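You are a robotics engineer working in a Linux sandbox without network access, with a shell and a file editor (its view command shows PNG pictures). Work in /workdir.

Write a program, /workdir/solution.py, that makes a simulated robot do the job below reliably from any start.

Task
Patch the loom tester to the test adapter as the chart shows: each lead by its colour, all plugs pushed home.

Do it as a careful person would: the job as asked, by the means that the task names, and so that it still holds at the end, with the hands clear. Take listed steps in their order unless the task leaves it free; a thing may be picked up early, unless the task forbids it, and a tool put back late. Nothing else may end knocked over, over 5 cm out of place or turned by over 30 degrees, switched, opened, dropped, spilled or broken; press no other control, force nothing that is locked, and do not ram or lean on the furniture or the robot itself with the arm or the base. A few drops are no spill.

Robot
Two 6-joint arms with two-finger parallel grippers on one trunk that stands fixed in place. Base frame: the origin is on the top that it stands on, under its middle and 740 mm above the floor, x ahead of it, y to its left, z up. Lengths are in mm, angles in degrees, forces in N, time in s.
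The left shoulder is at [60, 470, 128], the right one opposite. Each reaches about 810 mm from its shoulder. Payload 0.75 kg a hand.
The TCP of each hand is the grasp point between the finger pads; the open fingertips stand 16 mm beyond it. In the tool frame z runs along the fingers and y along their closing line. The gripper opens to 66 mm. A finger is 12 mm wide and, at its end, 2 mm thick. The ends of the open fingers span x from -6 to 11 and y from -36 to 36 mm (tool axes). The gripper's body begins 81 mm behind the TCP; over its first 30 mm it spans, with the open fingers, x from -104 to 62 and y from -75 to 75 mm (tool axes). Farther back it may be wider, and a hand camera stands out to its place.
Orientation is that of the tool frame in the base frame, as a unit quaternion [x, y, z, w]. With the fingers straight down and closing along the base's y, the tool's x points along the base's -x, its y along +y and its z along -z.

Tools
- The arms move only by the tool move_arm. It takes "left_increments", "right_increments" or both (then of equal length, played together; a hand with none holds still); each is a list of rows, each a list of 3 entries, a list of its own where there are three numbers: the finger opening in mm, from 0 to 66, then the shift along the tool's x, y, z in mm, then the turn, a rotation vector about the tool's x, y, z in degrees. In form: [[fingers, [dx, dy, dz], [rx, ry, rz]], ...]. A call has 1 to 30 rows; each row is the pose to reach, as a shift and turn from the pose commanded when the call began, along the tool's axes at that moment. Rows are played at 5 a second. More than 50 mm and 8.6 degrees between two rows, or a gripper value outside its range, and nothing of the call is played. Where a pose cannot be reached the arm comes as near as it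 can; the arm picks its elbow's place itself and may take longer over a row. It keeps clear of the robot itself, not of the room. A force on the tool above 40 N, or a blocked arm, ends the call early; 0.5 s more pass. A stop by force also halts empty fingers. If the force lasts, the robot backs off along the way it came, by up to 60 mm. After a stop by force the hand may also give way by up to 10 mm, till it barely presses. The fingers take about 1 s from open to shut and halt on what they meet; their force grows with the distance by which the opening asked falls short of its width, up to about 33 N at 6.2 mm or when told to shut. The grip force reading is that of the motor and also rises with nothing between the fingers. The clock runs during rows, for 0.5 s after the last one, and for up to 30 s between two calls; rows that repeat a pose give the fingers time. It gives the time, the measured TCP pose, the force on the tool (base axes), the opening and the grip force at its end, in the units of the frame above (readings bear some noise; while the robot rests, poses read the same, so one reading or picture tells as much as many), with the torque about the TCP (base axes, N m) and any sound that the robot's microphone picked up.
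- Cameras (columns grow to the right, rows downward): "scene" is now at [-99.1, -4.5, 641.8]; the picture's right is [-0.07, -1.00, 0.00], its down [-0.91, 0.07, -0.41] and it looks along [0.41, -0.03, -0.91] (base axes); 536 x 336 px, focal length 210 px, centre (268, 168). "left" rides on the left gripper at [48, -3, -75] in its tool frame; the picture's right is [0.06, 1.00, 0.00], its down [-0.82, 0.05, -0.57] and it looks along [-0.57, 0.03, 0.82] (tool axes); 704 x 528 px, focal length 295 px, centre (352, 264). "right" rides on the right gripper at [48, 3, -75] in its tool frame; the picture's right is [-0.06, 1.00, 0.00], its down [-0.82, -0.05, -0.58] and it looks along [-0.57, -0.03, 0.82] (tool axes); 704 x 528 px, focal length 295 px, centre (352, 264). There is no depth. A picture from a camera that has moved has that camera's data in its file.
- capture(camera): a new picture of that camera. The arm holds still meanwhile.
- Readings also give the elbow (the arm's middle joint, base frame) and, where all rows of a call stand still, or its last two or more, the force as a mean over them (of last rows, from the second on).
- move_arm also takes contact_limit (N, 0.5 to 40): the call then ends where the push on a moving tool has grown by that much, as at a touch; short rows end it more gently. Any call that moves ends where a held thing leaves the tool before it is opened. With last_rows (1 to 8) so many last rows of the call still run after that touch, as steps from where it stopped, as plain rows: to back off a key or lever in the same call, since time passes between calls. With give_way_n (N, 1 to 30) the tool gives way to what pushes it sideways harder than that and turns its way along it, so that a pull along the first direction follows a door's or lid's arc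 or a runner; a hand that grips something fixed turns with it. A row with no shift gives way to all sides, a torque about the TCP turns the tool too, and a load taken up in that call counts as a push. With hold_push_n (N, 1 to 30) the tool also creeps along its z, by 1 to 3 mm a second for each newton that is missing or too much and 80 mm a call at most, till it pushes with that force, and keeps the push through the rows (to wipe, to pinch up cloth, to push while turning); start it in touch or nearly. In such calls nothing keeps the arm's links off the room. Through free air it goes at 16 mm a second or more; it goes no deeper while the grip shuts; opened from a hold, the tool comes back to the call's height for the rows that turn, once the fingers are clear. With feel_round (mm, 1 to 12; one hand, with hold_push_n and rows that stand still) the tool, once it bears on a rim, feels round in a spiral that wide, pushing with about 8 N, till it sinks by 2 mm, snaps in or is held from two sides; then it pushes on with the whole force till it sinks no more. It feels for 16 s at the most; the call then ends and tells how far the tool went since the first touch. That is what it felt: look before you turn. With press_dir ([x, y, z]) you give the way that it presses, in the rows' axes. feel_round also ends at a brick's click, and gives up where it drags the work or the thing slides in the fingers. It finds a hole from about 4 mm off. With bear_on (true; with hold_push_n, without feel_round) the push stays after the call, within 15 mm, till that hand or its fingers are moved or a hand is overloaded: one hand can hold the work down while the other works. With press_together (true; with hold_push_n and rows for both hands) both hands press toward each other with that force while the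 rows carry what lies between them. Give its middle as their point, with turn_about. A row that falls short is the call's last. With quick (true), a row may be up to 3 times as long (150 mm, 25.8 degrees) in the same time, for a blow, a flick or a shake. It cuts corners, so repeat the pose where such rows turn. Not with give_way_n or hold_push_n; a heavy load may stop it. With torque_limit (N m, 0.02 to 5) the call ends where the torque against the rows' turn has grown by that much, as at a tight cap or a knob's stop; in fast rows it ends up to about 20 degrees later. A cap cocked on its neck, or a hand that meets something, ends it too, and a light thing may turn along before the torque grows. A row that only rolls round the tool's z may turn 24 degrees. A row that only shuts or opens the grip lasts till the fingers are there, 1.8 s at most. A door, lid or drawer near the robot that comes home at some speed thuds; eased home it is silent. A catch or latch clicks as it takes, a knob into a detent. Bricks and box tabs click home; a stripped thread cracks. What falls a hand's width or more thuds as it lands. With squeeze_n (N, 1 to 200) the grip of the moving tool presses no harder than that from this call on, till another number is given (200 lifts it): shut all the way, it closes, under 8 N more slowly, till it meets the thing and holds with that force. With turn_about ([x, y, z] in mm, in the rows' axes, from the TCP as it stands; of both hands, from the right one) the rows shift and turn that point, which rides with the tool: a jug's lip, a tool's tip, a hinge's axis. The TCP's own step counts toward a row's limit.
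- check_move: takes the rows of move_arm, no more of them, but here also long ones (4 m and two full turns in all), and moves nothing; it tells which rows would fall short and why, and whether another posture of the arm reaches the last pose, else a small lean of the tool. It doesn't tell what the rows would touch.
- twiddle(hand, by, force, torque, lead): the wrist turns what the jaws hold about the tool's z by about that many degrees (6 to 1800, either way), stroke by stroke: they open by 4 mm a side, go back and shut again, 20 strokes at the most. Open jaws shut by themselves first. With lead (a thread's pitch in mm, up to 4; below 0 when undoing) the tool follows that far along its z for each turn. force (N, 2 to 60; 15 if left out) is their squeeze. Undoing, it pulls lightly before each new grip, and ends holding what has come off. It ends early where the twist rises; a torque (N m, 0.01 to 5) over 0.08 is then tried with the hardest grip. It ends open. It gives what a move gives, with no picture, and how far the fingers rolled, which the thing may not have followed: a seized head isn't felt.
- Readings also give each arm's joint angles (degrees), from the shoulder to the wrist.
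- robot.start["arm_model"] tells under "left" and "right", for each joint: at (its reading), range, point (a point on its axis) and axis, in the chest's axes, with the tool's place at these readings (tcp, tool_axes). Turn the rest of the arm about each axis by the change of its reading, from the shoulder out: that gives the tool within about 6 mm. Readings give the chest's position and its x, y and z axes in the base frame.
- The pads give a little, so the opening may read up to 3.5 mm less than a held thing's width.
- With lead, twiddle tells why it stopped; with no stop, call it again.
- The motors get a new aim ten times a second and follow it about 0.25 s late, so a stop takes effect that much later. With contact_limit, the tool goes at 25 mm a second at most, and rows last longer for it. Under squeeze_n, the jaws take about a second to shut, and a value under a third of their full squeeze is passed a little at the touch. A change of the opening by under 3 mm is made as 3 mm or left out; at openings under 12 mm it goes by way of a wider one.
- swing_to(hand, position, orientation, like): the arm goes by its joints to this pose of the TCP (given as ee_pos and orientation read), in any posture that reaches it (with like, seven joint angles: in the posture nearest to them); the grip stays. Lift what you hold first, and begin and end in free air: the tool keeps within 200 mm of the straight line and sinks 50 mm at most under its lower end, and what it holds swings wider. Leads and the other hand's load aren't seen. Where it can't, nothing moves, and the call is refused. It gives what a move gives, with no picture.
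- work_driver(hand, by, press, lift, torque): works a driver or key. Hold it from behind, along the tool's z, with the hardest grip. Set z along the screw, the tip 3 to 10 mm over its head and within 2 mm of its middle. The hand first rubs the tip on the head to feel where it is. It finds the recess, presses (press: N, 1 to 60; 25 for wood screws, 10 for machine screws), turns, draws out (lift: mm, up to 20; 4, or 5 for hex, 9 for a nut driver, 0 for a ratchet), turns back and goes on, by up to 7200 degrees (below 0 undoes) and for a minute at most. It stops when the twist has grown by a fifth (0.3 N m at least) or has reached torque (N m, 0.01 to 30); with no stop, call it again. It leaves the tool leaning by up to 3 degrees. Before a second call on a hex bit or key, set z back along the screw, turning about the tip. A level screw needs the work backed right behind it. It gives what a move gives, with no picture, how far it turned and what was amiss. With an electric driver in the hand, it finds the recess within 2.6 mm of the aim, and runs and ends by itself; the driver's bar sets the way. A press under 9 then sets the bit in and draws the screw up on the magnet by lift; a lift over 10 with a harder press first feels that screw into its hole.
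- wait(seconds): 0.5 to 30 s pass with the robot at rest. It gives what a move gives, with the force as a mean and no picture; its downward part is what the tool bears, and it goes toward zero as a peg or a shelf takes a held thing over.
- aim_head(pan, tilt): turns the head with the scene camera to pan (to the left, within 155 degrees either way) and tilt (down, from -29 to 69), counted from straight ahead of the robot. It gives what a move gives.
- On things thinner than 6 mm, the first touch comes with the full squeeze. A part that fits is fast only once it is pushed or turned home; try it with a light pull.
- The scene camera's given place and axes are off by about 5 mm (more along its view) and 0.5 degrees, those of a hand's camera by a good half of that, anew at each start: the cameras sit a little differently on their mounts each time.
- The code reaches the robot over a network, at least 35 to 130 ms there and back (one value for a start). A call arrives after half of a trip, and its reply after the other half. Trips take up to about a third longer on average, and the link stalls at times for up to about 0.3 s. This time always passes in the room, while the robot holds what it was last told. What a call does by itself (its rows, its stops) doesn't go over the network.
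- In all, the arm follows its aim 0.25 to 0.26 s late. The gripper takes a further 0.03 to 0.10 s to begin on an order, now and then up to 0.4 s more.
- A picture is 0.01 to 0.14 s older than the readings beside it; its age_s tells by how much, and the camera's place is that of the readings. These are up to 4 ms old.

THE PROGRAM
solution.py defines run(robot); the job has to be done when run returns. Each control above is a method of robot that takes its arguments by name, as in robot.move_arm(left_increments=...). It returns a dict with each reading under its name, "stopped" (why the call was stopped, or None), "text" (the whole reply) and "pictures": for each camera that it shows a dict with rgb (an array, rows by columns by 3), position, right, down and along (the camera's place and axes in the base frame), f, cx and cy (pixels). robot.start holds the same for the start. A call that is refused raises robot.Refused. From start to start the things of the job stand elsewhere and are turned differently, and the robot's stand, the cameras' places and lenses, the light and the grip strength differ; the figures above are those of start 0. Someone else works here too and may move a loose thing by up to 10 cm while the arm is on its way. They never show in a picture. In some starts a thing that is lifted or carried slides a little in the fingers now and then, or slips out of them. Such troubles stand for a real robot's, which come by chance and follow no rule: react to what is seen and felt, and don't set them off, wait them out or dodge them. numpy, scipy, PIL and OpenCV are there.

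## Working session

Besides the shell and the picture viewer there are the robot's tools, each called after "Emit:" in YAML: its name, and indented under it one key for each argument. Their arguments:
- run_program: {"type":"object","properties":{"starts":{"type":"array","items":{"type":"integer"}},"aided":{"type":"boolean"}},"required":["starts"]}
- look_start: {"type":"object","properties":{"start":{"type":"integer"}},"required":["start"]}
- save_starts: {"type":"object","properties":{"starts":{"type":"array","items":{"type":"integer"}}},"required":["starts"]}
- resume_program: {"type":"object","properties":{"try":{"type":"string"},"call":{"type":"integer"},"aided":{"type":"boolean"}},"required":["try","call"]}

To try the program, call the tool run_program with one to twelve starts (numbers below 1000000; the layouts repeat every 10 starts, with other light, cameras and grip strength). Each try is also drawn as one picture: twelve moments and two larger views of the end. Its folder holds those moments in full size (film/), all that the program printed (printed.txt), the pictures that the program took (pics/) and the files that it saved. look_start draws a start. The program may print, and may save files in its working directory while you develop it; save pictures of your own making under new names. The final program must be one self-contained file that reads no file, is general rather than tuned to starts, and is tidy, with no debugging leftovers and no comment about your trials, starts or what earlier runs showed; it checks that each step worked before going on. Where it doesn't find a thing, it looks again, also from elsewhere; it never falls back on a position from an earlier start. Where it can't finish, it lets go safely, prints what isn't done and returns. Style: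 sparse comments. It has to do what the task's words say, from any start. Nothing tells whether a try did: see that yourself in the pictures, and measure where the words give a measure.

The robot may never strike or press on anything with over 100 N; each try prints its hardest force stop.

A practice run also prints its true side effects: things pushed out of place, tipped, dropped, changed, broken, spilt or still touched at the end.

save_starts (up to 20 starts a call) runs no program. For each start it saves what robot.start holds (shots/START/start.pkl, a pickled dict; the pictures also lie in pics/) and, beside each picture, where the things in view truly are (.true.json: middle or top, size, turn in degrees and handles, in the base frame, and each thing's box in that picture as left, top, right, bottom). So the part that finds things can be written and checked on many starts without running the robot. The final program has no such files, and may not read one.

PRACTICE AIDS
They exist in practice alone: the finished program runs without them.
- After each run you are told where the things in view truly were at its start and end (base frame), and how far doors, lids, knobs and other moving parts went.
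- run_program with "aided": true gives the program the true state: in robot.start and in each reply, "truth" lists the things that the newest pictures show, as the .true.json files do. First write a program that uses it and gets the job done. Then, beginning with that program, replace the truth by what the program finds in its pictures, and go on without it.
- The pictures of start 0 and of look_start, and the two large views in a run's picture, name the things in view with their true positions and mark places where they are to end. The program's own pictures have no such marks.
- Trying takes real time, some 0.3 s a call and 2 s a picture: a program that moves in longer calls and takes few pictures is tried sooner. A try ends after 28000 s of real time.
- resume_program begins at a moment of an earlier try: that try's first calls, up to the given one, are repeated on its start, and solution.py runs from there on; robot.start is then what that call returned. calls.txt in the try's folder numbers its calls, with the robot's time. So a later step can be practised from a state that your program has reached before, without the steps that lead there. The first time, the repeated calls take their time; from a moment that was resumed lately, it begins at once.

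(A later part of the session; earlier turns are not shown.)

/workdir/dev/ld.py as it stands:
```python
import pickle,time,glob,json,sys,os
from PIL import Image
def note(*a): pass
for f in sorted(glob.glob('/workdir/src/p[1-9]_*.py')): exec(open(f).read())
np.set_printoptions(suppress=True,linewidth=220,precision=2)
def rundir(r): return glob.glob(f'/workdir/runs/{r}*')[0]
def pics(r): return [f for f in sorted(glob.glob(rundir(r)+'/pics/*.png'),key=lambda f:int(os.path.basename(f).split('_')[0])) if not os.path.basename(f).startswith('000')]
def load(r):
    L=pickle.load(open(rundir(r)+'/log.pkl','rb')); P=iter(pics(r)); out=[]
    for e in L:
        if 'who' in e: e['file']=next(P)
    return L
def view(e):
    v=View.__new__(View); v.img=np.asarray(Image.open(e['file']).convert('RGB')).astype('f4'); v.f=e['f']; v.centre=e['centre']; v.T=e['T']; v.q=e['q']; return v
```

Emit:
run_program:
  starts: [30,31,32,33,34,35,36,37]
  aided: true

```text
start 30: the program ran to its end; ended at 826 s after 536 calls; force stops 0; side effects: none; picture: runs/024_start30/film.png
truly, at the start (base frame, mm): red patch lead middle [161.0, -136.0, 2.0]; red plug middle [208.0, -428.0, 7.0], turned 179.0 degrees; yellow patch lead middle [137.0, -54.0, 3.0]; yellow plug middle [129.0, -352.0, 6.0], turned -2.0 degrees; yellow plug middle [148.0, 245.0, 6.0], turned 178.0 degrees; green patch lead middle [187.0, -85.0, 4.0]; green plug middle [161.0, -382.0, 6.0], turned -9.0 degrees; green plug middle [207.0, 213.0, 7.0], turned 161.0 degrees; blue patch lead middle [313.0, -60.0, 2.0]; blue plug middle [320.0, -359.0, 7.0], turned 0.0 degrees; blue plug middle [306.0, 239.0, 7.0], turned -178.0 degrees; black patch lead middle [206.0, 58.0, 2.0]; black plug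 middle [248.0, -238.0, 7.0], turned -170.0 degrees; black plug middle [163.0, 354.0, 7.0], turned 8.0 degrees
truly, at the end (base frame, mm): red patch lead middle [230.0, -45.0, 20.0]; red plug middle [123.0, -260.0, 45.0], turned 90.0 degrees; red plug middle [123.0, 140.0, 45.0], turned 90.0 degrees; yellow patch lead middle [224.0, -1.0, 19.0]; yellow plug middle [123.0, -220.0, 45.0], turned -90.0 degrees; yellow plug middle [123.0, 220.0, 45.0], turned 89.0 degrees; green patch lead middle [242.0, -22.0, 20.0]; green plug middle [123.0, -180.0, 45.0], turned 90.0 degrees; green plug middle [123.0, 100.0, 45.0], turned -89.0 degrees; blue patch lead middle [239.0, 51.0, 21.0]; blue plug middle [123.0, -140.0, 45.0], turned -93.0 degrees; blue plug middle [123.0, 260.0, 45.0], turned 89.0 degrees; black patch lead middle [254.0, 39.0, 17.0]; black plug middle [123.0, 180.0, 45.0], turned -88.0 degrees

start 31: the program ran to its end; ended at 803 s after 504 calls; force stops 1, the hardest at 40 N; side effects: none; picture: runs/024_start31/film.png
truly, at the start (base frame, mm): red patch lead middle [277.0, -59.0, 2.0]; red plug middle [291.0, -358.0, 7.0], turned 2.0 degrees; red plug middle [263.0, 239.0, 7.0], turned -175.0 degrees; yellow patch lead middle [150.0, 48.0, 3.0]; yellow plug middle [173.0, 346.0, 6.0], turned 175.0 degrees; green patch lead middle [206.0, -142.0, 3.0]; green plug middle [199.0, -441.0, 6.0], turned 179.0 degrees; green plug middle [246.0, 152.0, 6.0], turned -18.0 degrees; blue patch lead middle [315.0, 87.0, 2.0]; blue plug middle [314.0, -212.0, 7.0], turned -1.0 degrees; blue plug middle [315.0, 386.0, 7.0], turned -180.0 degrees; black patch lead middle [186.0, -22.0, 2.0]; black plug middle [159.0, -320.0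, 7.0], turned -25.0 degrees; black plug middle [214.0, 275.0, 7.0], turned -7.0 degrees
truly, at the end (base frame, mm): red patch lead middle [244.0, -62.0, 18.0]; red plug middle [123.0, -260.0, 45.0], turned 88.0 degrees; red plug middle [123.0, 140.0, 45.0], turned 89.0 degrees; yellow patch lead middle [223.0, -2.0, 22.0]; yellow plug middle [123.0, -220.0, 45.0], turned -90.0 degrees; yellow plug middle [123.0, 220.0, 45.0], turned -90.0 degrees; green patch lead middle [247.0, -42.0, 18.0]; green plug middle [123.0, -180.0, 45.0], turned -91.0 degrees; green plug middle [123.0, 100.0, 45.0], turned -90.0 degrees; blue patch lead middle [242.0, 58.0, 17.0]; blue plug middle [123.0, -140.0, 45.0], turned 91.0 degrees; blue plug middle [123.0, 260.0, 45.0], turned 89.0 degrees; black patch lead middle [241.0, 1.0, 18.0]; black plug middle [123.0, -100.0, 45.0], turned -95.0 degrees; black plug middle [123.0, 180.0, 45.0], turned 90.0 degrees

start 32: the program ran to its end; ended at 819 s after 540 calls; force stops 0; side effects: none; picture: runs/024_start32/film.png
truly, at the start (base frame, mm): red patch lead middle [244.0, -39.0, 2.0]; red plug middle [243.0, -338.0, 7.0], turned 0.0 degrees; red plug middle [246.0, 260.0, 7.0], turned -178.0 degrees; yellow patch lead middle [124.0, 44.0, 3.0]; yellow plug middle [112.0, 343.0, 6.0], turned -178.0 degrees; green patch lead middle [194.0, -46.0, 2.0]; green plug middle [197.0, -345.0, 7.0], turned -4.0 degrees; green plug middle [192.0, 253.0, 7.0], turned 0.0 degrees; blue patch lead middle [309.0, 28.0, 2.0]; blue plug middle [310.0, -271.0, 7.0], turned -1.0 degrees; blue plug middle [309.0, 327.0, 7.0], turned -180.0 degrees; black patch lead middle [288.0, -73.0, 2.0]; black plug middle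 [293.0, -372.0, 7.0], turned -177.0 degrees; black plug middle [282.0, 226.0, 7.0], turned 1.0 degrees
truly, at the end (base frame, mm): red patch lead middle [243.0, -52.0, 21.0]; red plug middle [123.0, -260.0, 45.0], turned 92.0 degrees; red plug middle [123.0, 140.0, 45.0], turned 89.0 degrees; yellow patch lead middle [221.0, -2.0, 16.0]; yellow plug middle [123.0, -220.0, 45.0], turned -90.0 degrees; yellow plug middle [123.0, 220.0, 45.0], turned -90.0 degrees; green patch lead middle [253.0, -24.0, 19.0]; green plug middle [123.0, -180.0, 45.0], turned 91.0 degrees; green plug middle [123.0, 100.0, 45.0], turned -89.0 degrees; blue patch lead middle [241.0, 48.0, 19.0]; blue plug middle [123.0, -140.0, 45.0], turned 104.0 degrees; blue plug middle [123.0, 260.0, 45.0], turned 91.0 degrees; black patch lead middle [262.0, 36.0, 17.0]; black plug middle [123.0, -100.0, 45.0], turned -91.0 degrees; black plug middle [123.0, 180.0, 45.0], turned 90.0 degrees

start 33: the program ran to its end; ended at 781 s after 515 calls; force stops 0; side effects: none; picture: runs/024_start33/film.png
truly, at the start (base frame, mm): red patch lead middle [266.0, -63.0, 3.0]; red plug middle [248.0, -362.0, 6.0], turned 176.0 degrees; red plug middle [287.0, 235.0, 7.0], turned 1.0 degrees; yellow patch lead middle [142.0, -38.0, 4.0]; yellow plug middle [132.0, -333.0, 6.0], turned -4.0 degrees; yellow plug middle [155.0, 256.0, 6.0], turned -176.0 degrees; green patch lead middle [191.0, -124.0, 3.0]; green plug middle [210.0, -415.0, 6.0], turned -168.0 degrees; blue patch lead middle [292.0, 24.0, 2.0]; blue plug middle [321.0, -273.0, 7.0], turned 5.0 degrees; blue plug middle [261.0, 322.0, 7.0], turned -175.0 degrees; black patch lead middle [175.0, 127.0,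 3.0]; black plug middle [198.0, 420.0, 7.0], turned 4.0 degrees
truly, at the end (base frame, mm): red patch lead middle [236.0, -43.0, 18.0]; red plug middle [123.0, -260.0, 45.0], turned 88.0 degrees; red plug middle [123.0, 140.0, 45.0], turned -89.0 degrees; yellow patch lead middle [228.0, 4.0, 20.0]; yellow plug middle [123.0, -220.0, 45.0], turned -90.0 degrees; yellow plug middle [123.0, 220.0, 45.0], turned -89.0 degrees; green patch lead middle [235.0, -16.0, 21.0]; green plug middle [123.0, -180.0, 45.0], turned -91.0 degrees; green plug middle [123.0, 100.0, 45.0], turned 90.0 degrees; blue patch lead middle [235.0, 41.0, 17.0]; blue plug middle [123.0, -140.0, 45.0], turned 90.0 degrees; blue plug middle [123.0, 260.0, 45.0], turned 89.0 degrees; black patch lead middle [233.0, 48.0, 21.0]; black plug middle [123.0, -100.0, 45.0], turned 90.0 degrees; black plug middle [123.0, 180.0, 45.0], turned -90.0 degrees

start 34: the program ran to its end; ended at 875 s after 602 calls; force stops 0; side effects: none; picture: runs/024_start34/film.png
truly, at the start (base frame, mm): red patch lead middle [248.0, -151.0, 2.0]; red plug middle [225.0, -449.0, 7.0], turned -4.0 degrees; red plug middle [271.0, 148.0, 7.0], turned -7.0 degrees; yellow patch lead middle [158.0, 70.0, 3.0]; yellow plug middle [159.0, -228.0, 6.0], turned 0.0 degrees; yellow plug middle [153.0, 369.0, 6.0], turned -178.0 degrees; green patch lead middle [185.0, -55.0, 4.0]; green plug middle [174.0, -350.0, 6.0], turned -177.0 degrees; green plug middle [206.0, 240.0, 6.0], turned 3.0 degrees; blue patch lead middle [311.0, 67.0, 2.0]; blue plug middle [308.0, -232.0, 7.0], turned -2.0 degrees; blue plug middle [315.0, 366.0, 7.0], turned 179.0 degrees; black patch lead middle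 [188.0, -62.0, 4.0]; black plug middle [223.0, -359.0, 6.0], turned -175.0 degrees; black plug middle [138.0, 232.0, 6.0], turned 9.0 degrees
truly, at the end (base frame, mm): red patch lead middle [240.0, -55.0, 21.0]; red plug middle [123.0, -260.0, 45.0], turned -89.0 degrees; red plug middle [123.0, 140.0, 45.0], turned -90.0 degrees; yellow patch lead middle [221.0, 7.0, 19.0]; yellow plug middle [123.0, -220.0, 45.0], turned -91.0 degrees; yellow plug middle [123.0, 220.0, 45.0], turned 89.0 degrees; green patch lead middle [214.0, -1.0, 17.0]; green plug middle [123.0, -180.0, 45.0], turned -91.0 degrees; green plug middle [123.0, 100.0, 45.0], turned 89.0 degrees; blue patch lead middle [239.0, 47.0, 20.0]; blue plug middle [123.0, -140.0, 45.0], turned 92.0 degrees; blue plug middle [123.0, 260.0, 45.0], turned 89.0 degrees; black patch lead middle [207.0, 34.0, 16.0]; black plug middle [123.0, -100.0, 45.0], turned 90.0 degrees; black plug middle [123.0, 180.0, 45.0], turned -88.0 degrees

start 35: the program ran to its end; ended at 846 s after 565 calls; force stops 0; side effects: none; picture: runs/024_start35/film.png
truly, at the start (base frame, mm): red patch lead middle [254.0, -86.0, 3.0]; red plug middle [258.0, -384.0, 6.0], turned 177.0 degrees; red plug middle [300.0, 204.0, 7.0], turned -19.0 degrees; yellow patch lead middle [121.0, -24.0, 3.0]; green patch lead middle [168.0, -46.0, 2.0]; green plug middle [150.0, -345.0, 7.0], turned 177.0 degrees; green plug middle [186.0, 252.0, 7.0], turned -4.0 degrees; blue patch lead middle [287.0, 73.0, 2.0]; blue plug middle [292.0, -224.0, 7.0], turned 178.0 degrees; blue plug middle [274.0, 371.0, 7.0], turned -179.0 degrees; black patch lead middle [148.0, 58.0, 3.0]; black plug middle [148.0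, -241.0, 6.0], turned 0.0 degrees; black plug middle [157.0, 356.0, 6.0], turned 177.0 degrees
truly, at the end (base frame, mm): red patch lead middle [208.0, -49.0, 18.0]; red plug middle [123.0, -260.0, 45.0], turned 90.0 degrees; red plug middle [123.0, 140.0, 45.0], turned 90.0 degrees; yellow patch lead middle [213.0, -6.0, 18.0]; yellow plug middle [123.0, -220.0, 45.0], turned -91.0 degrees; yellow plug middle [123.0, 220.0, 45.0], turned -90.0 degrees; green patch lead middle [210.0, 1.0, 16.0]; green plug middle [123.0, -180.0, 45.0], turned -91.0 degrees; green plug middle [123.0, 100.0, 45.0], turned 90.0 degrees; blue patch lead middle [227.0, 45.0, 20.0]; blue plug middle [123.0, -140.0, 45.0], turned 92.0 degrees; blue plug middle [123.0, 260.0, 45.0], turned 90.0 degrees; black patch lead middle [190.0, 14.0, 18.0]; black plug middle [123.0, -100.0, 45.0], turned -90.0 degrees; black plug middle [123.0, 180.0, 45.0], turned -89.0 degrees

start 36: the program ran to its end; ended at 815 s after 556 calls; force stops 0; side effects: none; picture: runs/024_start36/film.png
truly, at the start (base frame, mm): red patch lead middle [262.0, -65.0, 2.0]; red plug middle [260.0, -364.0, 7.0], turned -1.0 degrees; red plug middle [264.0, 234.0, 7.0], turned -179.0 degrees; yellow patch lead middle [151.0, 75.0, 3.0]; yellow plug middle [141.0, -222.0, 6.0], turned 0.0 degrees; yellow plug middle [156.0, 371.0, 6.0], turned -179.0 degrees; green patch lead middle [169.0, -108.0, 3.0]; green plug middle [217.0, -402.0, 6.0], turned 8.0 degrees; blue patch lead middle [313.0, 8.0, 2.0]; blue plug middle [322.0, -291.0, 7.0], turned 1.0 degrees; blue plug middle [304.0, 306.0, 7.0], turned -178.0 degrees; black patch lead middle [280.0, 28.0, 2.0]; black plug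 middle [288.0, -271.0, 7.0], turned -176.0 degrees; black plug middle [271.0, 327.0, 7.0], turned 1.0 degrees
truly, at the end (base frame, mm): red patch lead middle [240.0, -51.0, 19.0]; red plug middle [123.0, -260.0, 45.0], turned 88.0 degrees; red plug middle [123.0, 140.0, 45.0], turned 84.0 degrees; yellow patch lead middle [224.0, 6.0, 18.0]; yellow plug middle [123.0, -220.0, 45.0], turned -90.0 degrees; yellow plug middle [123.0, 220.0, 45.0], turned -90.0 degrees; green patch lead middle [212.0, -37.0, 17.0]; green plug middle [123.0, -180.0, 45.0], turned -89.0 degrees; green plug middle [123.0, 100.0, 45.0], turned 89.0 degrees; blue patch lead middle [234.0, 53.0, 20.0]; blue plug middle [123.0, -140.0, 45.0], turned -90.0 degrees; blue plug middle [123.0, 260.0, 45.0], turned -90.0 degrees; black patch lead middle [253.0, 15.0, 19.0]; black plug middle [123.0, -100.0, 45.0], turned 91.0 degrees; black plug middle [123.0, 180.0, 45.0], turned -89.0 degrees

start 37: the program ran to its end; ended at 1004 s after 698 calls; force stops 0; side effects: none; picture: runs/024_start37/film.png
truly, at the start (base frame, mm): red patch lead middle [256.0, -59.0, 3.0]; red plug middle [240.0, -358.0, 6.0], turned -2.0 degrees; red plug middle [264.0, 239.0, 6.0], turned 177.0 degrees; yellow patch lead middle [125.0, -32.0, 3.0]; yellow plug middle [125.0, -331.0, 6.0], turned 0.0 degrees; green patch lead middle [247.0, -72.0, 2.0]; green plug middle [285.0, -366.0, 6.0], turned -180.0 degrees; green plug middle [237.0, 223.0, 7.0], turned -10.0 degrees; blue patch lead middle [303.0, 18.0, 2.0]; blue plug middle [312.0, -280.0, 7.0], turned -180.0 degrees; blue plug middle [293.0, 317.0, 7.0], turned -177.0 degrees; black patch lead middle [196.0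, 83.0, 4.0]; black plug middle [295.0, -177.0, 8.0], turned -148.0 degrees; black plug middle [214.0, 376.0, 6.0], turned -8.0 degrees
truly, at the end (base frame, mm): red patch lead middle [230.0, -63.0, 16.0]; red plug middle [123.0, -260.0, 45.0], turned 91.0 degrees; red plug middle [123.0, 140.0, 45.0], turned 89.0 degrees; yellow patch lead middle [221.0, -9.0, 18.0]; yellow plug middle [123.0, -220.0, 45.0], turned -91.0 degrees; yellow plug middle [123.0, 220.0, 45.0], turned 90.0 degrees; green patch lead middle [239.0, 8.0, 17.0]; green plug middle [123.0, -180.0, 45.0], turned 160.0 degrees; green plug middle [123.0, 100.0, 45.0], turned 90.0 degrees; blue patch lead middle [243.0, 59.0, 19.0]; blue plug middle [123.0, -140.0, 45.0], turned -91.0 degrees; blue plug middle [123.0, 260.0, 45.0], turned 92.0 degrees; black patch lead middle [183.0, 36.0, 18.0]; black plug middle [123.0, -100.0, 45.0], turned -91.0 degrees; black plug middle [123.0, 180.0, 45.0], turned 90.0 degrees
```

```bash
cd /workdir; python dev/dig.py 024; grep -h -B5 -A3 'force on the tool' runs/024_start31/printed.txt | cut -c1-170 | head -14; grep ' seat ' runs/024_start30/printed.txt | tail -1
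```

```text
024_start30 134:Lgre pull67 g(30,8,0,-3,24) F10 | 169:Rgre g(30,-8,0,-3,20) F12 | 209:Lyel pull41 g(0,8,0,26,10) move(65.00,40.97) | 229:Ryel g(30,-29,0,-3,24) F15 | 267:Lbla g(30,8,0,-3,24) F13 | 304:Rbla F13 | 338:Rblu F11 | 370:Lblu g(30,0,0,-3,20) F11 | 405:Lyel F12 | 441:Lred pull97 g(30,0,0,1,17) F12 | 474:Rred g(30,-15,0,-3,24) F12 | final | All ten plugs are home. | calls 536 robot s 826.1 cpu 109
024_start31 145:Rbla F10 | 176:Lred F10 | 210:Lgre pull111 g(30,29,0,-3,20) F17 | 252:Lyel g(30,29,8,-3,24) F10 | 287:Lbla g(30,8,16,-3,24) F10 | 320:Lblu F15 | 351:Rblu F12 | 382:Rgre F11 | 411:Ryel g(30,0,0,-3,17) F12 | 446:Rred F12 | final | All ten plugs are home. | calls 504 robot s 802.5 cpu 111
024_start32 136:Lyel g(25,29,0,1,20) F12 | 175:Lgre g(30,0,0,-3,20) F13 | 213:Rgre g(25,0,0,-3,17,hi) F13 | 250:Ryel g(30,-22,0,-10,24) F11 | 285:Lred g(30,0,0,-3,17,hi) F11 | 319:Rred wide !!the plug sits badly in the fingers | 343:Lbla F12 | 376:Rbla g(30,0,0,-3,17,hi) F13 | 416:Rred g(30,0,0,1,24) F11 | 445:Rblu F10 | 479:Lblu wide F13 | final | All ten plugs are home. | calls 540 robot s 818.7 cpu 109
024_start33 136:Rbla pull100 g(0,-15,0,26,10) move(75.00,-99.99) | 159:Ryel g(30,-22,0,-10,17) F11 | 188:Lyel g(30,0,0,-3,17,hi) F10 | 223:Lbla g(30,15,0,-3,24) F13 | 255:Rbla g(30,0,0,-10,20) F12 | 292:Rgre g(30,-8,0,-3,24) F11 | 324:Lgre g(30,0,0,-3,17,hi) F11 | 357:Rblu g(30,0,0,-3,17,hi) wide F13 | 397:Lblu F12 | 429:Lred F12 | 458:Rred F12 | final | All ten plugs are home. | calls 515 robot s 781.4 cpu 111
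024_start34 135:Lbla g(30,29,0,-10,17) F11 | 168:Rbla g(30,0,0,-3,20) F11 | 205:Rgre g(30,-15,0,-3,24) F10 | 237:Lgre miss miss miss miss F11 | 306:Rblu F11 | 340:Lblu F11 | 379:Ryel pull58 g(30,-29,0,-3,24) F10 | 416:Lyel g(0,8,0,-3,24) move(30,0) | 445:Lyel g(30,15,0,-3,24) F11 | 483:Lred pull129 miss miss F13 | 544:Rred F11 | final | All ten plugs are home. | calls 602 robot s 875.3 cpu 105
024_start35 142:Rbla pull48 g(25,-29,0,-10,20) F13 | 181:Lbla g(30,29,0,1,17) wide F12 | 220:Rgre g(25,-15,0,-3,24) F11 | 259:Ryel g(0,-15,0,26,14) move(80,-20) | 278:Lyel g(30,29,0,-3,24) F11 | 313:Lgre g(30,0,8,-3,24) F10 | 352:Ryel g(30,0,-16,-3,24) F12 | 394:Rblu F12 | 428:Lblu F13 | 466:Rred F15 | 503:Lred F12 | final | All ten plugs are home. | calls 565 robot s 846.0 cpu 114
024_start36 144:Rblu g(30,0,0,-3,17,hi) F11 | 183:Lblu F13 | 219:Lbla F13 | 257:Rbla F11 | 293:Lgre F11 | 329:Lred F11 | 362:Ryel pull67 g(25,0,-8,1,24,hi) F11 | 397:Lyel g(0,8,0,-3,24) move(35,0) | 420:Rgre g(25,-22,0,-3,24) F10 | 454:Rred F13 | 491:Lyel g(30,22,0,-3,24) F11 | final | All ten plugs are home. | calls 556 robot s 815.2 cpu 108
024_start37 129:Lyel g(0,29,0,26,14) move(105,20) | 149:Ryel g(0,-15,0,26,14) move(95,-40) | 172:Rbla pull57 F12 | 207:Lbla wide !!the plug sits badly in the fingers | 235:Lbla g(30,0,0,1,24) F15 | 271:Rgre g(30,0,0,-3,24,hi) F10 | 302:Lgre miss miss miss miss miss miss miss miss !!the green plug does not find its socket thud | 411:Lgre g(30,0,0,1,24) wide F13 | 454:Lred F11 | 485:Rred F11 | 524:Rblu F13 | 563:Ryel g(25,0,0,-3,24) F11 | 601:Lyel g(30,15,0,-3,24) F11 | 636:Lblu F10 | final | All ten plugs are home. | calls 698 robot s 1004.2 cpu 111
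[46#16] near [ 0.1 -0.  -1.1  0.1 -0.   0.6] 0.92
[51#16] settle 4 1.27
[52#16] down [ 0.1  0.3  1.6  0.2 -0.2  0. ]
[55#16] shut [-0.6  0.6  1.5  0.1 -0.2  0.2] 11.50
scramble left green 159.5855257667899 169.04629988624873 0.0
   [56] move_arm: stopped in row 13 (left hand): the force on the tool passed its limit at 40 N (the readings are from after the
scramble failed green the left arm was stopped in row 13 (left hand): the force on the tool passed its limit at 40 N (the readings are from after the stop); the commanded
[62#17] plugs {blue:(322.94 -212.71 -90.40 2.34)}
[64#17] grasp {pitch:30 roll:0 skew:0 along:-3 opening:24 floor:0 width:11.40 for_plugging:True cost:0.00} 0.00 129.56 0.00
[66#17] settle 0 0.35
[535#85] seat black [ 0.4 -0.3 -0.6] 0.71 0.89
```

```bash
cd /workdir && awk '/^\[302#/,/^\[411#/' runs/024_start37/printed.txt | grep -E -A1 'inhand|aimed|shut|thud|side:' | grep -v -E 'settle|^--' | cut -c1-130 | head -44;  awk '/^\[302#/,/^\[411#/' runs/024_start37/printed.txt | grep -E 'enter (9|12)' | cut -c1-80; awk '/^\[395#/,/^\[411#/' runs/024_start37/printed.txt | tail -8 | cut -c1-150; grep calib runs/024_start37/printed.txt | cut -c1-120 | sed -n 2p
```

```text
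[316#54] shut [ 0.1  0.2  2.5  0.1 -0.3 -0.4] 11.60
      truth [303.0, 303.0, 10.0] 94
[321#55] inhand [ 0.8 -0.1  0. ] [ 0.  -0.1 -0.3] 0.72
      truth [155.0, 100.0, 49.0] 95
[325#55] aimed 0 0 [132.8  94.1  44.7]
      truth [144.0, 100.0, 49.0] 95
[332#56] inhand [ 0. -0.  0.] [-0.1 -0.  -0. ] 0.76
      truth [157.0, 100.0, 48.0] 95
[334#56] aimed 0 2.50 [132.2  94.3  47.9]
      truth [144.0, 100.0, 52.0] 95
[341#57] inhand [-0.7 -0.1  0. ] [-0.3 -0.1  0.5] 0.79
      truth [157.0, 101.0, 50.0] 96
[346#57] aimed 0 -2.50 [131.6  94.9  41.6]
      truth [143.0, 101.0, 46.0] 95
[351#58] inhand [-0.1  0.   0. ] [-0.  -0.   0.2] 0.76
      truth [158.0, 100.0, 49.0] 95
[353#58] aimed 2 1 [132.6  95.8  45.8]
      truth [144.0, 102.0, 50.0] 95
[358#59] inhand [0. 0. 0.] [ 0.1 -0.   0.1] 0.73
      truth [156.0, 101.0, 49.0] 96
[362#59] aimed -2 1 [132.7  92.6  45.9]
      truth [144.0, 98.0, 50.0] 95
[368#60] inhand [-0.1  0.   0. ] [-0.2 -0.   0. ] 0.73
      truth [157.0, 101.0, 48.0] 96
[372#60] aimed 0 5 [132.3  94.2  50.4]
      truth [144.0, 100.0, 55.0] 95
[377#61] inhand [-0.   0.1  0. ] [ 0.1 -0.   0. ] 0.74
      truth [156.0, 100.0, 49.0] 96
[380#61] aimed 0 -5 [132.7  94.   40. ]
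      truth [144.0, 100.0, 44.0] 96
[387#62] inhand [-0. -0.  0.] [-0.  -0.   0.1] 0.73
      truth [156.0, 100.0, 48.0] 96
[391#62] aimed 2 -2 [132.6  96.1  43.3]
      truth [144.0, 102.0, 47.0] 96
[396#63] inhand [-0.  0.  0.] [-0. -0. -0.] 0.74
      truth [156.0, 101.0, 49.0] 96
[399#63] aimed -2 -2 [132.   91.9  42.9]
      truth [143.0, 98.0, 47.0] 96
green plug, left side: the green plug does not find its socket
   [409] move_arm: heard: thud
[411#63] options ((-2.00 0 green) (13.34 1 blue) (15.90 1 red) (25.53 1 yellow))
[327#55] enter 9 [-1.2 -0.4  0.3] 18.91
[336#56] enter 9 [-1.6  0.  -0.9] 17.07
[337#56] enter 12 [-1.7 -0.  -0.9] 19.75
[348#57] enter 9 [-1.2  0.5 -0.7] 20.38
[355#58] enter 9 [-1.  -0.3  0. ] 20.50
[364#59] enter 9 [-1.1 -0.5  0.9] 19.90
[374#60] enter 9 [-1.  -0.2 -1.1] 17.49
[382#61] enter 9 [-2.2  0.2 -1.3] 22.44
[383#61] enter 12 [-2.3  0.1 -1.4] 20.66
[393#62] enter 9 [-0.9 -0.2 -0.8] 19.34
[401#63] enter 9 [-0.7 -0.7 -0.7] 16.45
[399#63] settle 2 0.44
[399#63] aimed -2 -2 [132.   91.9  42.9]
      truth [143.0, 98.0, 47.0] 96
[400#63] enter 5 [-0.8 -0.7 -0.6] 20.53
[401#63] enter 9 [-0.7 -0.7 -0.7] 16.45
green plug, left side: the green plug does not find its socket
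   [409] move_arm: heard: thud
[411#63] options ((-2.00 0 green) (13.34 1 blue) (15.90 1 red) (25.53 1 yellow))
[18#6] calib [  0.   -0.1  -0.8   3.9   1.8  -2.9   4.7  -1.2   0.   -0.2   0.    0.  101.4 175.3  -1.2] 3 (6 3 6 3 4) 0
```

```bash
cd /workdir && cat dev/inh.py | head -30; grep -E '=== next|aimed|enter (9|12)|push 6|truth|inhand' runs/024_start34/printed.txt | awk '/next left/{p=1} /next right/{p=0} p' | awk '/aimed/{print; getline; print; next} /truth/{next} {print}' | grep -v 'inhand .[- ]*0\. ' | cut -c1-110 | head -64
```

```text
exec(open('/workdir/dev/ld.py').read())
import re
rows=[]
for r in sys.argv[1:]:
  for d in sorted(glob.glob(f'/workdir/runs/{r}*')):
    name=d.split('/')[-1]; L=load(name); txt=open(d+'/printed.txt').read().splitlines()
    for i,e in enumerate(L):
        if e.get('fn')=='plug_in_hand' and 'result' in e and i+1<len(L) and L[i+1].get('fn')=='fit_box':
            lk=L[i-1]; side=1 if lk['hand']=='left' else -1
            t=[t for t in lk['truth'] if t['name']==lk['colour']+' plug' and t['centre'][1]*side>0 and t['centre'][2]>25]
            if not t: continue
            t=t[0]; box=L[i+1]['result'][0]; P=inverse(box)@lk['tool']@e['result']
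            g=[l for l in txt if re.match(r'\[(\d+)#',l) and ' grasp ' in l and int(re.match(r'\[(\d+)',l).group(1))<e['n']][-1]
            g=dict(re.findall(r'(\w+):([-\w.]+)',g))
            miss=sum(1 for l in txt if ' aimed ' in l and 0<int(re.match(r'\[(\d+)',l).group(1))-e['n']<70 and not any(' === next' in m and e['n']<int(re.match(r'\[(\d+)',m).group(1))<int(re.match(r'\[(\d+)',l).group(1)) for m in txt))-1
            tp=np.array(t['centre'])-[110,180*side,45]
            rows.append(dict(run=name,n=e['n'],look=lk,prior=e['args'][2],res=e['result'],box=box,true=tp,tilt=t['tilt'],g=g,miss=miss))
            err=P[:3,3]-tp; et=np.degrees(-np.arcsin(P[2,0]))+90-t['tilt']
            if miss or abs(err[2])>1.5 or abs(et)>2.5 or abs(err[1])>1.5: print(name[-7:],e['n'],lk['hand'][0],lk['colour'],g['pitch'],g['roll'],g['along'],'err',err,'tilt true',t['tilt'],'err %.1f'%et,'miss',miss)
pickle.dump(rows,open('/workdir/dev/inh.pkl','wb')); print(len(rows))
[135#30] === next left black () 0
[154#33] inhand [ 1.4 -0.3  0. ] [-0.   0.  -0.5] 0.88
[157#33] aimed 0 0 [136.5 178.1  45.5]
      truth [144.0, 180.0, 46.0] 90
[159#33] enter 9 [-6.2  0.4 -0.5] 10.21
[160#33] push 6 [-10.3   0.7   1.2] [ 0.2  0.3 -0.3] [-0.5  7.  -2.1] False
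[237#42] === next left green () 0
[258#45] inhand [ 0.9 -0.   0. ] [-0.1 -0.1  0.1] 0.84
[261#45] aimed 0 0 [136.   98.5  44.7]
      truth [144.0, 101.0, 44.0] 90
[263#45] enter 9 [-0.7  1.1 -1.9] 18.98
[269#46] aimed 0 2.50 [135.4  97.7  47.7]
      truth [144.0, 100.0, 47.0] 90
[271#46] enter 9 [-1.8  0.1 -0.8] 23.76
[272#46] enter 12 [-1.8  0.1 -0.9] 13.63
[280#47] aimed 0 -2.50 [136.5  98.3  42.7]
      truth [144.0, 101.0, 42.0] 90
[282#47] enter 9 [-0.6  1.4 -1.7] 16.77
[288#48] aimed 2 1 [135.9 100.1  46.1]
      truth [144.0, 102.0, 45.0] 90
[290#48] enter 9 [-0.8  0.7 -0.1] 9.48
[295#49] aimed -2 1 [135.6  95.7  46.3]
      truth [144.0, 98.0, 45.0] 90
[297#49] enter 9 [-5.3  1.7 -0.2] 17.13
[298#49] push 6 [-10.2  -0.1   0.5] [ 0.2  0.1 -0.2] [ 10.1 -12.6  -6.5] False
[340#54] === next left blue () 0
[363#58] inhand [ 1.3 -0.1  0. ] [-0.1 -0.1 -0.1] 0.93
[368#58] aimed 0 0 [138.  258.4  45.6]
      truth [144.0, 260.0, 45.0] 90
[370#58] enter 9 [-5.9 -0.3 -0.4] 14.62
[371#58] push 6 [-7.4 -0.1  0.3] [0.2 0.3 0. ] [-2.7  4.5 -2.1] False
[416#63] === next left yellow () 0
[445#66] === next left yellow () 0
[467#69] inhand [ 0.8 -0.2  0. ] [-0.1  0.  -0.1] 0.77
[472#69] aimed 0 0 [137.  217.5  45.7]
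      truth [144.0, 220.0, 45.0] 90
[474#69] enter 9 [-5.2  0.1  0.2] 15.96
[475#69] push 6 [-8.8  0.1  1.4] [ 0.3  0.6 -0. ] [-1.1  4.8 -1.7] False
[483#70] === next left red () 128.53
[507#73] inhand [ 0.8 -0.1  0. ] [ 0.2  0.  -0.6] 0.89
[511#73] aimed 0 0 [136.6 138.   45.9]
      truth [144.0, 140.0, 46.0] 93
[513#73] enter 9 [-1.1 -0.3 -0.1] 23.24
[523#74] aimed 0 2.50 [137.1 138.9  48.1]
      truth [144.0, 141.0, 48.0] 93
[525#74] enter 9 [-1.   0.2 -0.4] 17.77
[528#75] inhand [ 0.3  0.1 -0. ] [0.2 0.1 0.3] 0.87
[531#75] aimed 0 -2.50 [136.4 138.   43.3]
      truth [144.0, 140.0, 42.0] 93
[533#75] enter 9 [-4.9 -0.3  0.9] 14.92
[534#75] push 6 [-5.7  0.1 -0.8] [ 0.4 -0.  -0. ] [ 0.5  9.5 -2.9] False
```

```bash
cd /workdir/src; cat build.sh; wc -l *.py; cat p1_geo.py p2_vis.py
```

```text
#!/bin/bash
cd /workdir/src
if [ "$1" = final ]; then cat p[1-9]_*.py | grep -v '#D$' > ../solution.py; else cat p[1-9]_*.py dbg.py $2 > ../solution.py; fi
python -c "import ast;ast.parse(open('/workdir/solution.py').read())" && wc -l ../solution.py
   52 dbg.py
    4 ed.py
   96 p1_geo.py
  250 p2_vis.py
  103 p3_chart.py
  254 p4_arm.py
  192 p5_grasp.py
  531 p6_job.py
   35 scramble.py
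   32 x1.py
   12 x2.py
   15 x_probe.py
   43 x_tmp.py
 1619 total
"""Patch the loom tester to the test adapter as the chart shows."""
import itertools
import re

import cv2
import numpy as np
from scipy.optimize import least_squares, linear_sum_assignment
from scipy.spatial.transform import Rotation

COLOURS = ('red', 'yellow', 'green', 'blue', 'black')
LETTERS, DIGITS = 'ABCDE', '12345'
X, Y, Z = np.eye(3)

# Plug frame: x toward the pin. Each part is a profile of (x, radius).
PIN_TIP, BODY_FRONT, RADIUS = 29.0, 13.0, 6.5
PLUG_PARTS = (((29.1, 0.7), (27.5, 1.9), (13, 1.9)),
              ((13, 5.7), (12.2, 6.5), (-17, 6.5), (-20, 4.3)),
              ((-20, 4.3), (-31.2, 2.9)))

# Box frame: origin at the middle socket, x out of the face, z up.
SOCKET_HEIGHT = 45.0
SOCKETS = np.outer(40.0 * np.arange(-2, 3), Y)
RING_RADII = (7.7, 4.3)


# ---------------------------------------------------------------- geometry

def unit(v):
    v = np.asarray(v, float)
    return v / np.maximum(np.linalg.norm(v, axis=-1, keepdims=True), 1e-9)


def ramp(x, a, b):
    return np.clip((x - a) / (b - a), 0, 1)


def rot(axis, degrees=1.0):
    return Rotation.from_rotvec(np.radians(degrees) * np.asarray(axis, float)).as_matrix()


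def rotvec(R):
    return np.degrees(Rotation.from_matrix(R).as_rotvec())


def pose(p, R):
    T = np.eye(4)
    T[:3, :3], T[:3, 3] = R, p
    return T


def inverse(T):
    return pose(-T[:3, 3] @ T[:3, :3], T[:3, :3].T)


def on(T, points):
    return np.asarray(points) @ T[:3, :3].T + T[:3, 3]


def moved(T, shift):
    return pose(T[:3, 3] + shift, T[:3, :3])


def nudge(T, d):
    return pose(T[:3, 3] + d[:3], rot(d[3:6]) @ T[:3, :3])


def difference(A, B):
    return np.r_[B[:3, 3] - A[:3, 3], rotvec(B[:3, :3] @ A[:3, :3].T)]


def frame(centre, direction, up=Z):
    x = unit(direction)
    y = unit(np.cross(up, x))
    return pose(centre, np.c_[x, y, np.cross(x, y)])


def heading(F):
    return np.degrees(np.arctan2(F[1, 0], F[0, 0]))


def tool(yaw, pitch, roll=0.0):
    """Fingers down, leaning by pitch toward -x; then rolled about x and turned about z."""
    return rot(Z, yaw) @ np.diag([-1.0, 1, -1]) @ rot(X, roll) @ rot(Y, pitch)


def robust_step(residual, d, weight, sigma, scale):
    """A few Gauss-Newton steps with Cauchy weights and a zero-mean prior."""
    for _ in range(4):
        r = residual(d)
        J = np.array([(residual(d + 0.01 * e) - r) / 0.01 for e in np.eye(len(d))]).T
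        w = weight / (1 + (r / scale) ** 2)
        d = d - np.linalg.solve(J.T @ (J * w[:, None]) + np.diag(sigma ** -2),
                                J.T @ (w * r) + d / sigma ** 2)
    return d


# ---------------------------------------------------------------- pictures

def sample(img, uv):
    uv = uv.astype('f4')
    return cv2.remap(img, uv[..., 0], uv[..., 1], cv2.INTER_LINEAR, borderMode=cv2.BORDER_REPLICATE)


def grid(xs, ys, z):
    a, b = np.meshgrid(xs, ys, indexing='ij')
    return np.dstack([a, b, np.full(a.shape, z)])


def colour_masks(img, grey, dark=0.42):
    n = cv2.GaussianBlur(img, (0, 0), 0.6) / np.float32(grey)
    r, g, b = n.transpose(2, 0, 1)
    m = n.max(2) + 0.06
    return {'red': ramp((r - np.maximum(g, b)) / m, 0.3, 0.45),
            'yellow': ramp((np.minimum(r, g) - b) / m, 0.14, 0.28) * ramp((r - g) / m, -0.05, 0.03),
            'green': ramp((g - np.maximum(r, b)) / m, 0.14, 0.28),
            'blue': ramp((b - np.maximum(r, g)) / m, 0.2, 0.36),
            'black': ramp(m, dark + 0.08, dark - 0.08) * ramp(np.ptp(n, axis=2), 0.14, 0.07)}


class View:
    def __init__(self, picture):
        self.img = np.asarray(picture['rgb']).astype('f4')
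        self.f = picture['f']
        self.centre = np.array([picture['cx'], picture['cy']]) - 0.5
        axes = np.c_[picture['right'], picture['down'], picture['along']]
        self.T = pose(picture['position'], Rotation.from_matrix(axes).as_matrix())

    def px(self, points, T=None):
        T = self.T if T is None else T
        c = (points - T[:3, 3]) @ T[:3, :3]
        return self.centre + self.f * c[..., :2] / np.maximum(c[..., 2:], 1)

    def hit(self, uv, point, normal=Z):
        uv = np.asarray(uv, float)
        ray = np.concatenate([(uv - self.centre) / self.f, np.ones(uv.shape[:-1] + (1,))], -1)
        ray = ray @ self.T[:3, :3].T
        return self.T[:3, 3] + ray * ((point - self.T[:3, 3]) @ normal / (ray @ normal))[..., None]

    def inside(self, uv, margin=3):
        return ((uv > margin) & (uv < np.array(self.img.shape[1::-1]) - 1 - margin)).all(-1)

    def table_grey(self):
        uv = self.px(grid(np.arange(130, 330, 6.0), np.arange(-480, 480, 6.0), 0))
        c = sample(self.img, uv)[self.inside(uv)]
        c = c[np.ptp(c, axis=1) < 0.3 * c.max(1)]
        if len(c) < 20:
            return np.full(3, np.percentile(self.img, 80) + 1)
        return np.median(c[c.sum(1) >= 0.6 * np.percentile(c.sum(1), 90)], 0)

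    def masks(self, **options):
        return colour_masks(self.img, self.table_grey(), **options)


def edge_search(img, uv, normal, reach, rising=False):
    """Offset and strength of the best edge along each normal."""
    t = np.arange(-reach - 1, reach + 1.01, 0.5)
    line = uv[:, None] + normal[:, None] * t[:, None]
    side = normal[:, None, ::-1] * [1, -1]
    s = sum(sample(img, line + a * side) for a in (-0.7, 0, 0.7)) / 3
    g, t = s[:, 2:] - s[:, :-2], t[1:-1]
    g = g if rising else np.linalg.norm(g, axis=2)
    i = np.clip((g * np.exp(-0.35 * (t / reach) ** 2)).argmax(1), 1, len(t) - 2)
    a, b, c = (g[np.arange(len(uv)), i + k] for k in (-1, 0, 1))
    return t[i] + 0.5 * np.clip(0.5 * (a - c) / np.minimum(a - 2 * b + c, -1e-6), -1, 1), b


def circle(n):
    a = np.linspace(0, 2 * np.pi, n, endpoint=False)
    return np.c_[0 * a, np.cos(a), np.sin(a)]


# ---------------------------------------------------------------- plugs

PLUG_CLOUDS = [np.vstack([x * X + r * circle(32) for x, r in part]) for part in PLUG_PARTS]
CELL = 1.5


def plug_kernels():
    a = np.arange(-42, 42.1, CELL)
    cells, kernels = grid(a, a, 0), []
    for yaw in np.arange(0, 360, 7.5):
        x, y, _ = (cells @ rot(Z, yaw)).transpose(2, 0, 1)

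        def band(x0, x1, y0, y1, half=0):
            k = 1.0 * (y * half >= 0)
            for distance in (x - x0, x1 - x, np.abs(y) - y0, y1 - np.abs(y)):
                k = k * ramp(distance, -CELL / 2, CELL / 2)
            return (k / k.sum()).astype('f4')

        body = (0.8 * band(-17, 12, -9, 5.7) + 0.2 * band(-34, -17, -9, 2.5) - 0.3 * band(-17, 12, 8, 11)
                - 0.4 * band(15, 24, 3.5, 7) - 0.2 * band(-34, -23, 5.5, 8))
        pin = band(14, 27, -9, 1.5) - 0.6 * band(32, 38, -9, 3)
        kernels.append((yaw, body, pin, band(14, 27, 4, 8, 1), band(14, 27, 4, 8, -1)))
    return kernels


KERNELS = plug_kernels()


def find_plugs(view, low, high, colours):
    """Plugs lying on the table between two corners, as (colour, frame, score)."""
    cells = grid(np.arange(low[0], high[0], CELL), np.arange(low[1], high[1], CELL), RADIUS)
    uv = view.px(cells)
    seen = view.inside(uv, 0).astype('f4')
    masks = {c: sample(m, uv) * seen for c, m in view.masks().items()}

    def match(colour, part):
        return np.array([cv2.filter2D(masks[colour], -1, k[part], borderType=0) for k in KERNELS])

    # Yellow that goes on to both sides is a crossing lead, not a brass pin.
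    pin = match('yellow', 2) - 1.2 * np.minimum(match('yellow', 3), match('yellow', 4))
    found = []
    for colour in colours:
        body = match(colour, 1)
        scores = np.minimum(body + 0.5 * pin, 2 * body)
        best = scores.max(0)
        for _ in range(3):
            i, j = np.unravel_index(best.argmax(), best.shape)
            if best[i, j] < 0.7:
                break
            F = pose(cells[i, j], rot(Z, KERNELS[scores[:, i, j].argmax()][0]))
            found.append((colour, F, float(best[i, j])))
            best[(np.abs(on(inverse(F), cells))[..., :2] < [40, 12]).all(2)] = 0
    return found


def plug_outline(view, F):
    """Points of the plug's silhouette in its own frame, with their normals in the picture."""
    uvs = [view.px(on(F, cloud)) for cloud in PLUG_CLOUDS]
    hulls = [cv2.convexHull(uv.astype('f4'), returnPoints=False)[:, 0] for uv in uvs]
    points, normals = [], []
    for k, cover in enumerate((1, 2, 1)):
        uv, cloud = uvs[k][hulls[k]], PLUG_CLOUDS[k][hulls[k]]
        edge = np.roll(uv, -1, 0) - uv
        length = np.linalg.norm(edge, axis=1)
        start = np.r_[0, np.cumsum(length)]
        t = np.arange(0, start[-1], 2.0)
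        i = np.searchsorted(start, t, 'right') - 1
        w = ((t - start[i]) / length[i])[:, None]
        p = cloud[i] * (1 - w) + np.roll(cloud, -1, 0)[i] * w
        q = uv[i] + edge[i] * w
        n = unit(edge[i][:, ::-1] * [1, -1])
        n *= np.sign(((q - uv.mean(0)) * n).sum(1))[:, None]
        other = uvs[cover][hulls[cover]].astype('f4')
        keep = np.array([cv2.pointPolygonTest(other, tuple(a.tolist()), True) < -1 for a in q])
        keep &= (p[:, 0] > -30.7) | (np.abs(p[:, 1]) > 2.6)
        points.append(p[keep])
        normals.append(n[keep])
    return np.vstack(points), np.vstack(normals)


def shift_plug(F, d):
    return frame(on(F, d[:3]), F[:3, :3] @ [1, np.radians(d[3]), np.radians(d[4])])


def fit_plug(view, F0, sigma, reaches=(5, 3, 2, 2), hidden=(0, 0)):
    """Refine shift, yaw and tilt on the silhouette; also gives the share of it that fits."""
    d, sigma = np.zeros(6), np.r_[sigma, 0.3]
    for reach in reaches:
        F = shift_plug(F0, d)
        points, normals = plug_outline(view, F)
        keep = (points[:, 0] <= hidden[0]) | (points[:, 0] >= hidden[1])
        points, normals = points[keep], normals[keep]
        if len(points) < 10:
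            return F0, 0.0
        uv = view.px(on(F, points))
        offset, strength = edge_search(view.img, uv, normals, reach)
        weight = ramp(strength, 2, 12) * view.inside(uv)
        axis = unit(uv[points[:, 0].argmax()] - uv[points[:, 0].argmin()])
        goal = uv + normals * offset[:, None]

        def residual(e):
            # The last parameter is the swelling of the outline by blur.
            return ((view.px(on(shift_plug(F0, e), points)) - goal) * normals).sum(1) + e[5]

        d = robust_step(residual, d, weight * np.where(np.abs(normals @ axis) > 0.5, 1.6, 1), sigma, reach / 4)
    return shift_plug(F0, d), float(((np.abs(residual(d)) < 0.8) * weight).mean())


# ---------------------------------------------------------------- sockets

def box_frame(x, y, yaw):
    return pose([x, y, SOCKET_HEIGHT], rot(Z, yaw))


def chains(points, accept, tolerance):
    """Index lists of five evenly spaced points on a line."""
    for i, j in itertools.permutations(range(len(points)), 2):
        span = points[j] - points[i]
        if accept(i, j, span):
            ideal = points[i] + np.linspace(0, 1, 5)[:, None] * span
            distance = np.linalg.norm(points[None] - ideal[:, None], axis=2)
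            if distance.min(1).max() < tolerance * np.linalg.norm(span):
                yield distance.argmin(1)


def find_socket_row(view):
    """Pixels of five ring centres in a row, or None."""
    value = view.img.max(2)
    dark = cv2.GaussianBlur(value, (0, 0), 0.6) < 0.58 * cv2.medianBlur(value.astype('u1'), 51)
    rings = []
    for c in cv2.findContours(dark.astype('u1'), cv2.RETR_EXTERNAL, cv2.CHAIN_APPROX_NONE)[0]:
        if 25 < len(c) < 250:
            centre, size, turn = cv2.fitEllipse(c)
            if size[0] > 6:
                q = (c[:, 0] - centre) @ rot(Z, turn)[:2, :2] * 2 / size
                if np.abs(np.linalg.norm(q, axis=1) - 1).mean() * size[0] < 1:
                    rings.append(centre)
    rings = np.reshape(rings, (-1, 2))
    row = next(chains(view.hit(rings, SOCKET_HEIGHT * Z),
                      lambda i, j, s: 130 < np.linalg.norm(s) < 195 and abs(s[0]) < 0.6 * s[1], 0.03), None)
    return None if row is None else rings[row]


def fit_box(view, box, free):
    """The box frame refined on the rings of the free sockets, and the share that fits of each."""
    value = view.img.max(2)
    spokes = circle(24)
    points = np.vstack([SOCKETS[k] + r * spokes for k in free for r in (5.9, 9.5)])
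    sign = np.tile(np.repeat([-1.0, 1], 24), len(free))
    steps = np.arange(-6, 6.1, 0.5)
    shifts = grid(steps, steps, 0).reshape(-1, 3)
    log = np.log(cv2.GaussianBlur(value, (0, 0), 0.7) + 12)
    score = sample(log, view.px(on(box, points)[None] + shifts[:, None])) @ sign * 2 / len(sign)
    start = np.r_[shifts[(score - 0.002 * (shifts ** 2).sum(1)).argmax()], 0, 0, 0, 0]

    spokes = circle(48)
    points = np.vstack([SOCKETS[k] + r * spokes for k in free for r in RING_RADII])
    spokes = np.vstack([s * spokes for _ in free for s in (1, -1)])
    d, sigma = start, np.array([3, 3, 1.5, 0.3, 0.3, 0.3, 0.4])
    for reach in (2, 1.5, 1.5):
        B = nudge(box, d)
        uv = view.px(on(B, points))
        normals = unit(view.px(on(B, points + 0.05 * np.cross(X, spokes))) - uv)[:, ::-1] * [1, -1]
        normals *= np.sign((normals * (view.px(on(B, points + 0.05 * spokes)) - uv)).sum(1))[:, None]
        offset, strength = edge_search(value, uv, normals, reach, rising=True)
        weight = ramp(strength, 2, 8) * view.inside(uv)
        goal = uv + normals * offset[:, None]

        def residual(e):
            return ((view.px(on(nudge(box, e), points)) - goal) * normals).sum(1) + e[6]

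        d = robust_step(residual, d, weight, sigma, 0.4)
    return nudge(box, d), ((np.abs(residual(d)) < 0.6) * weight).reshape(len(free), -1).mean(1)
```

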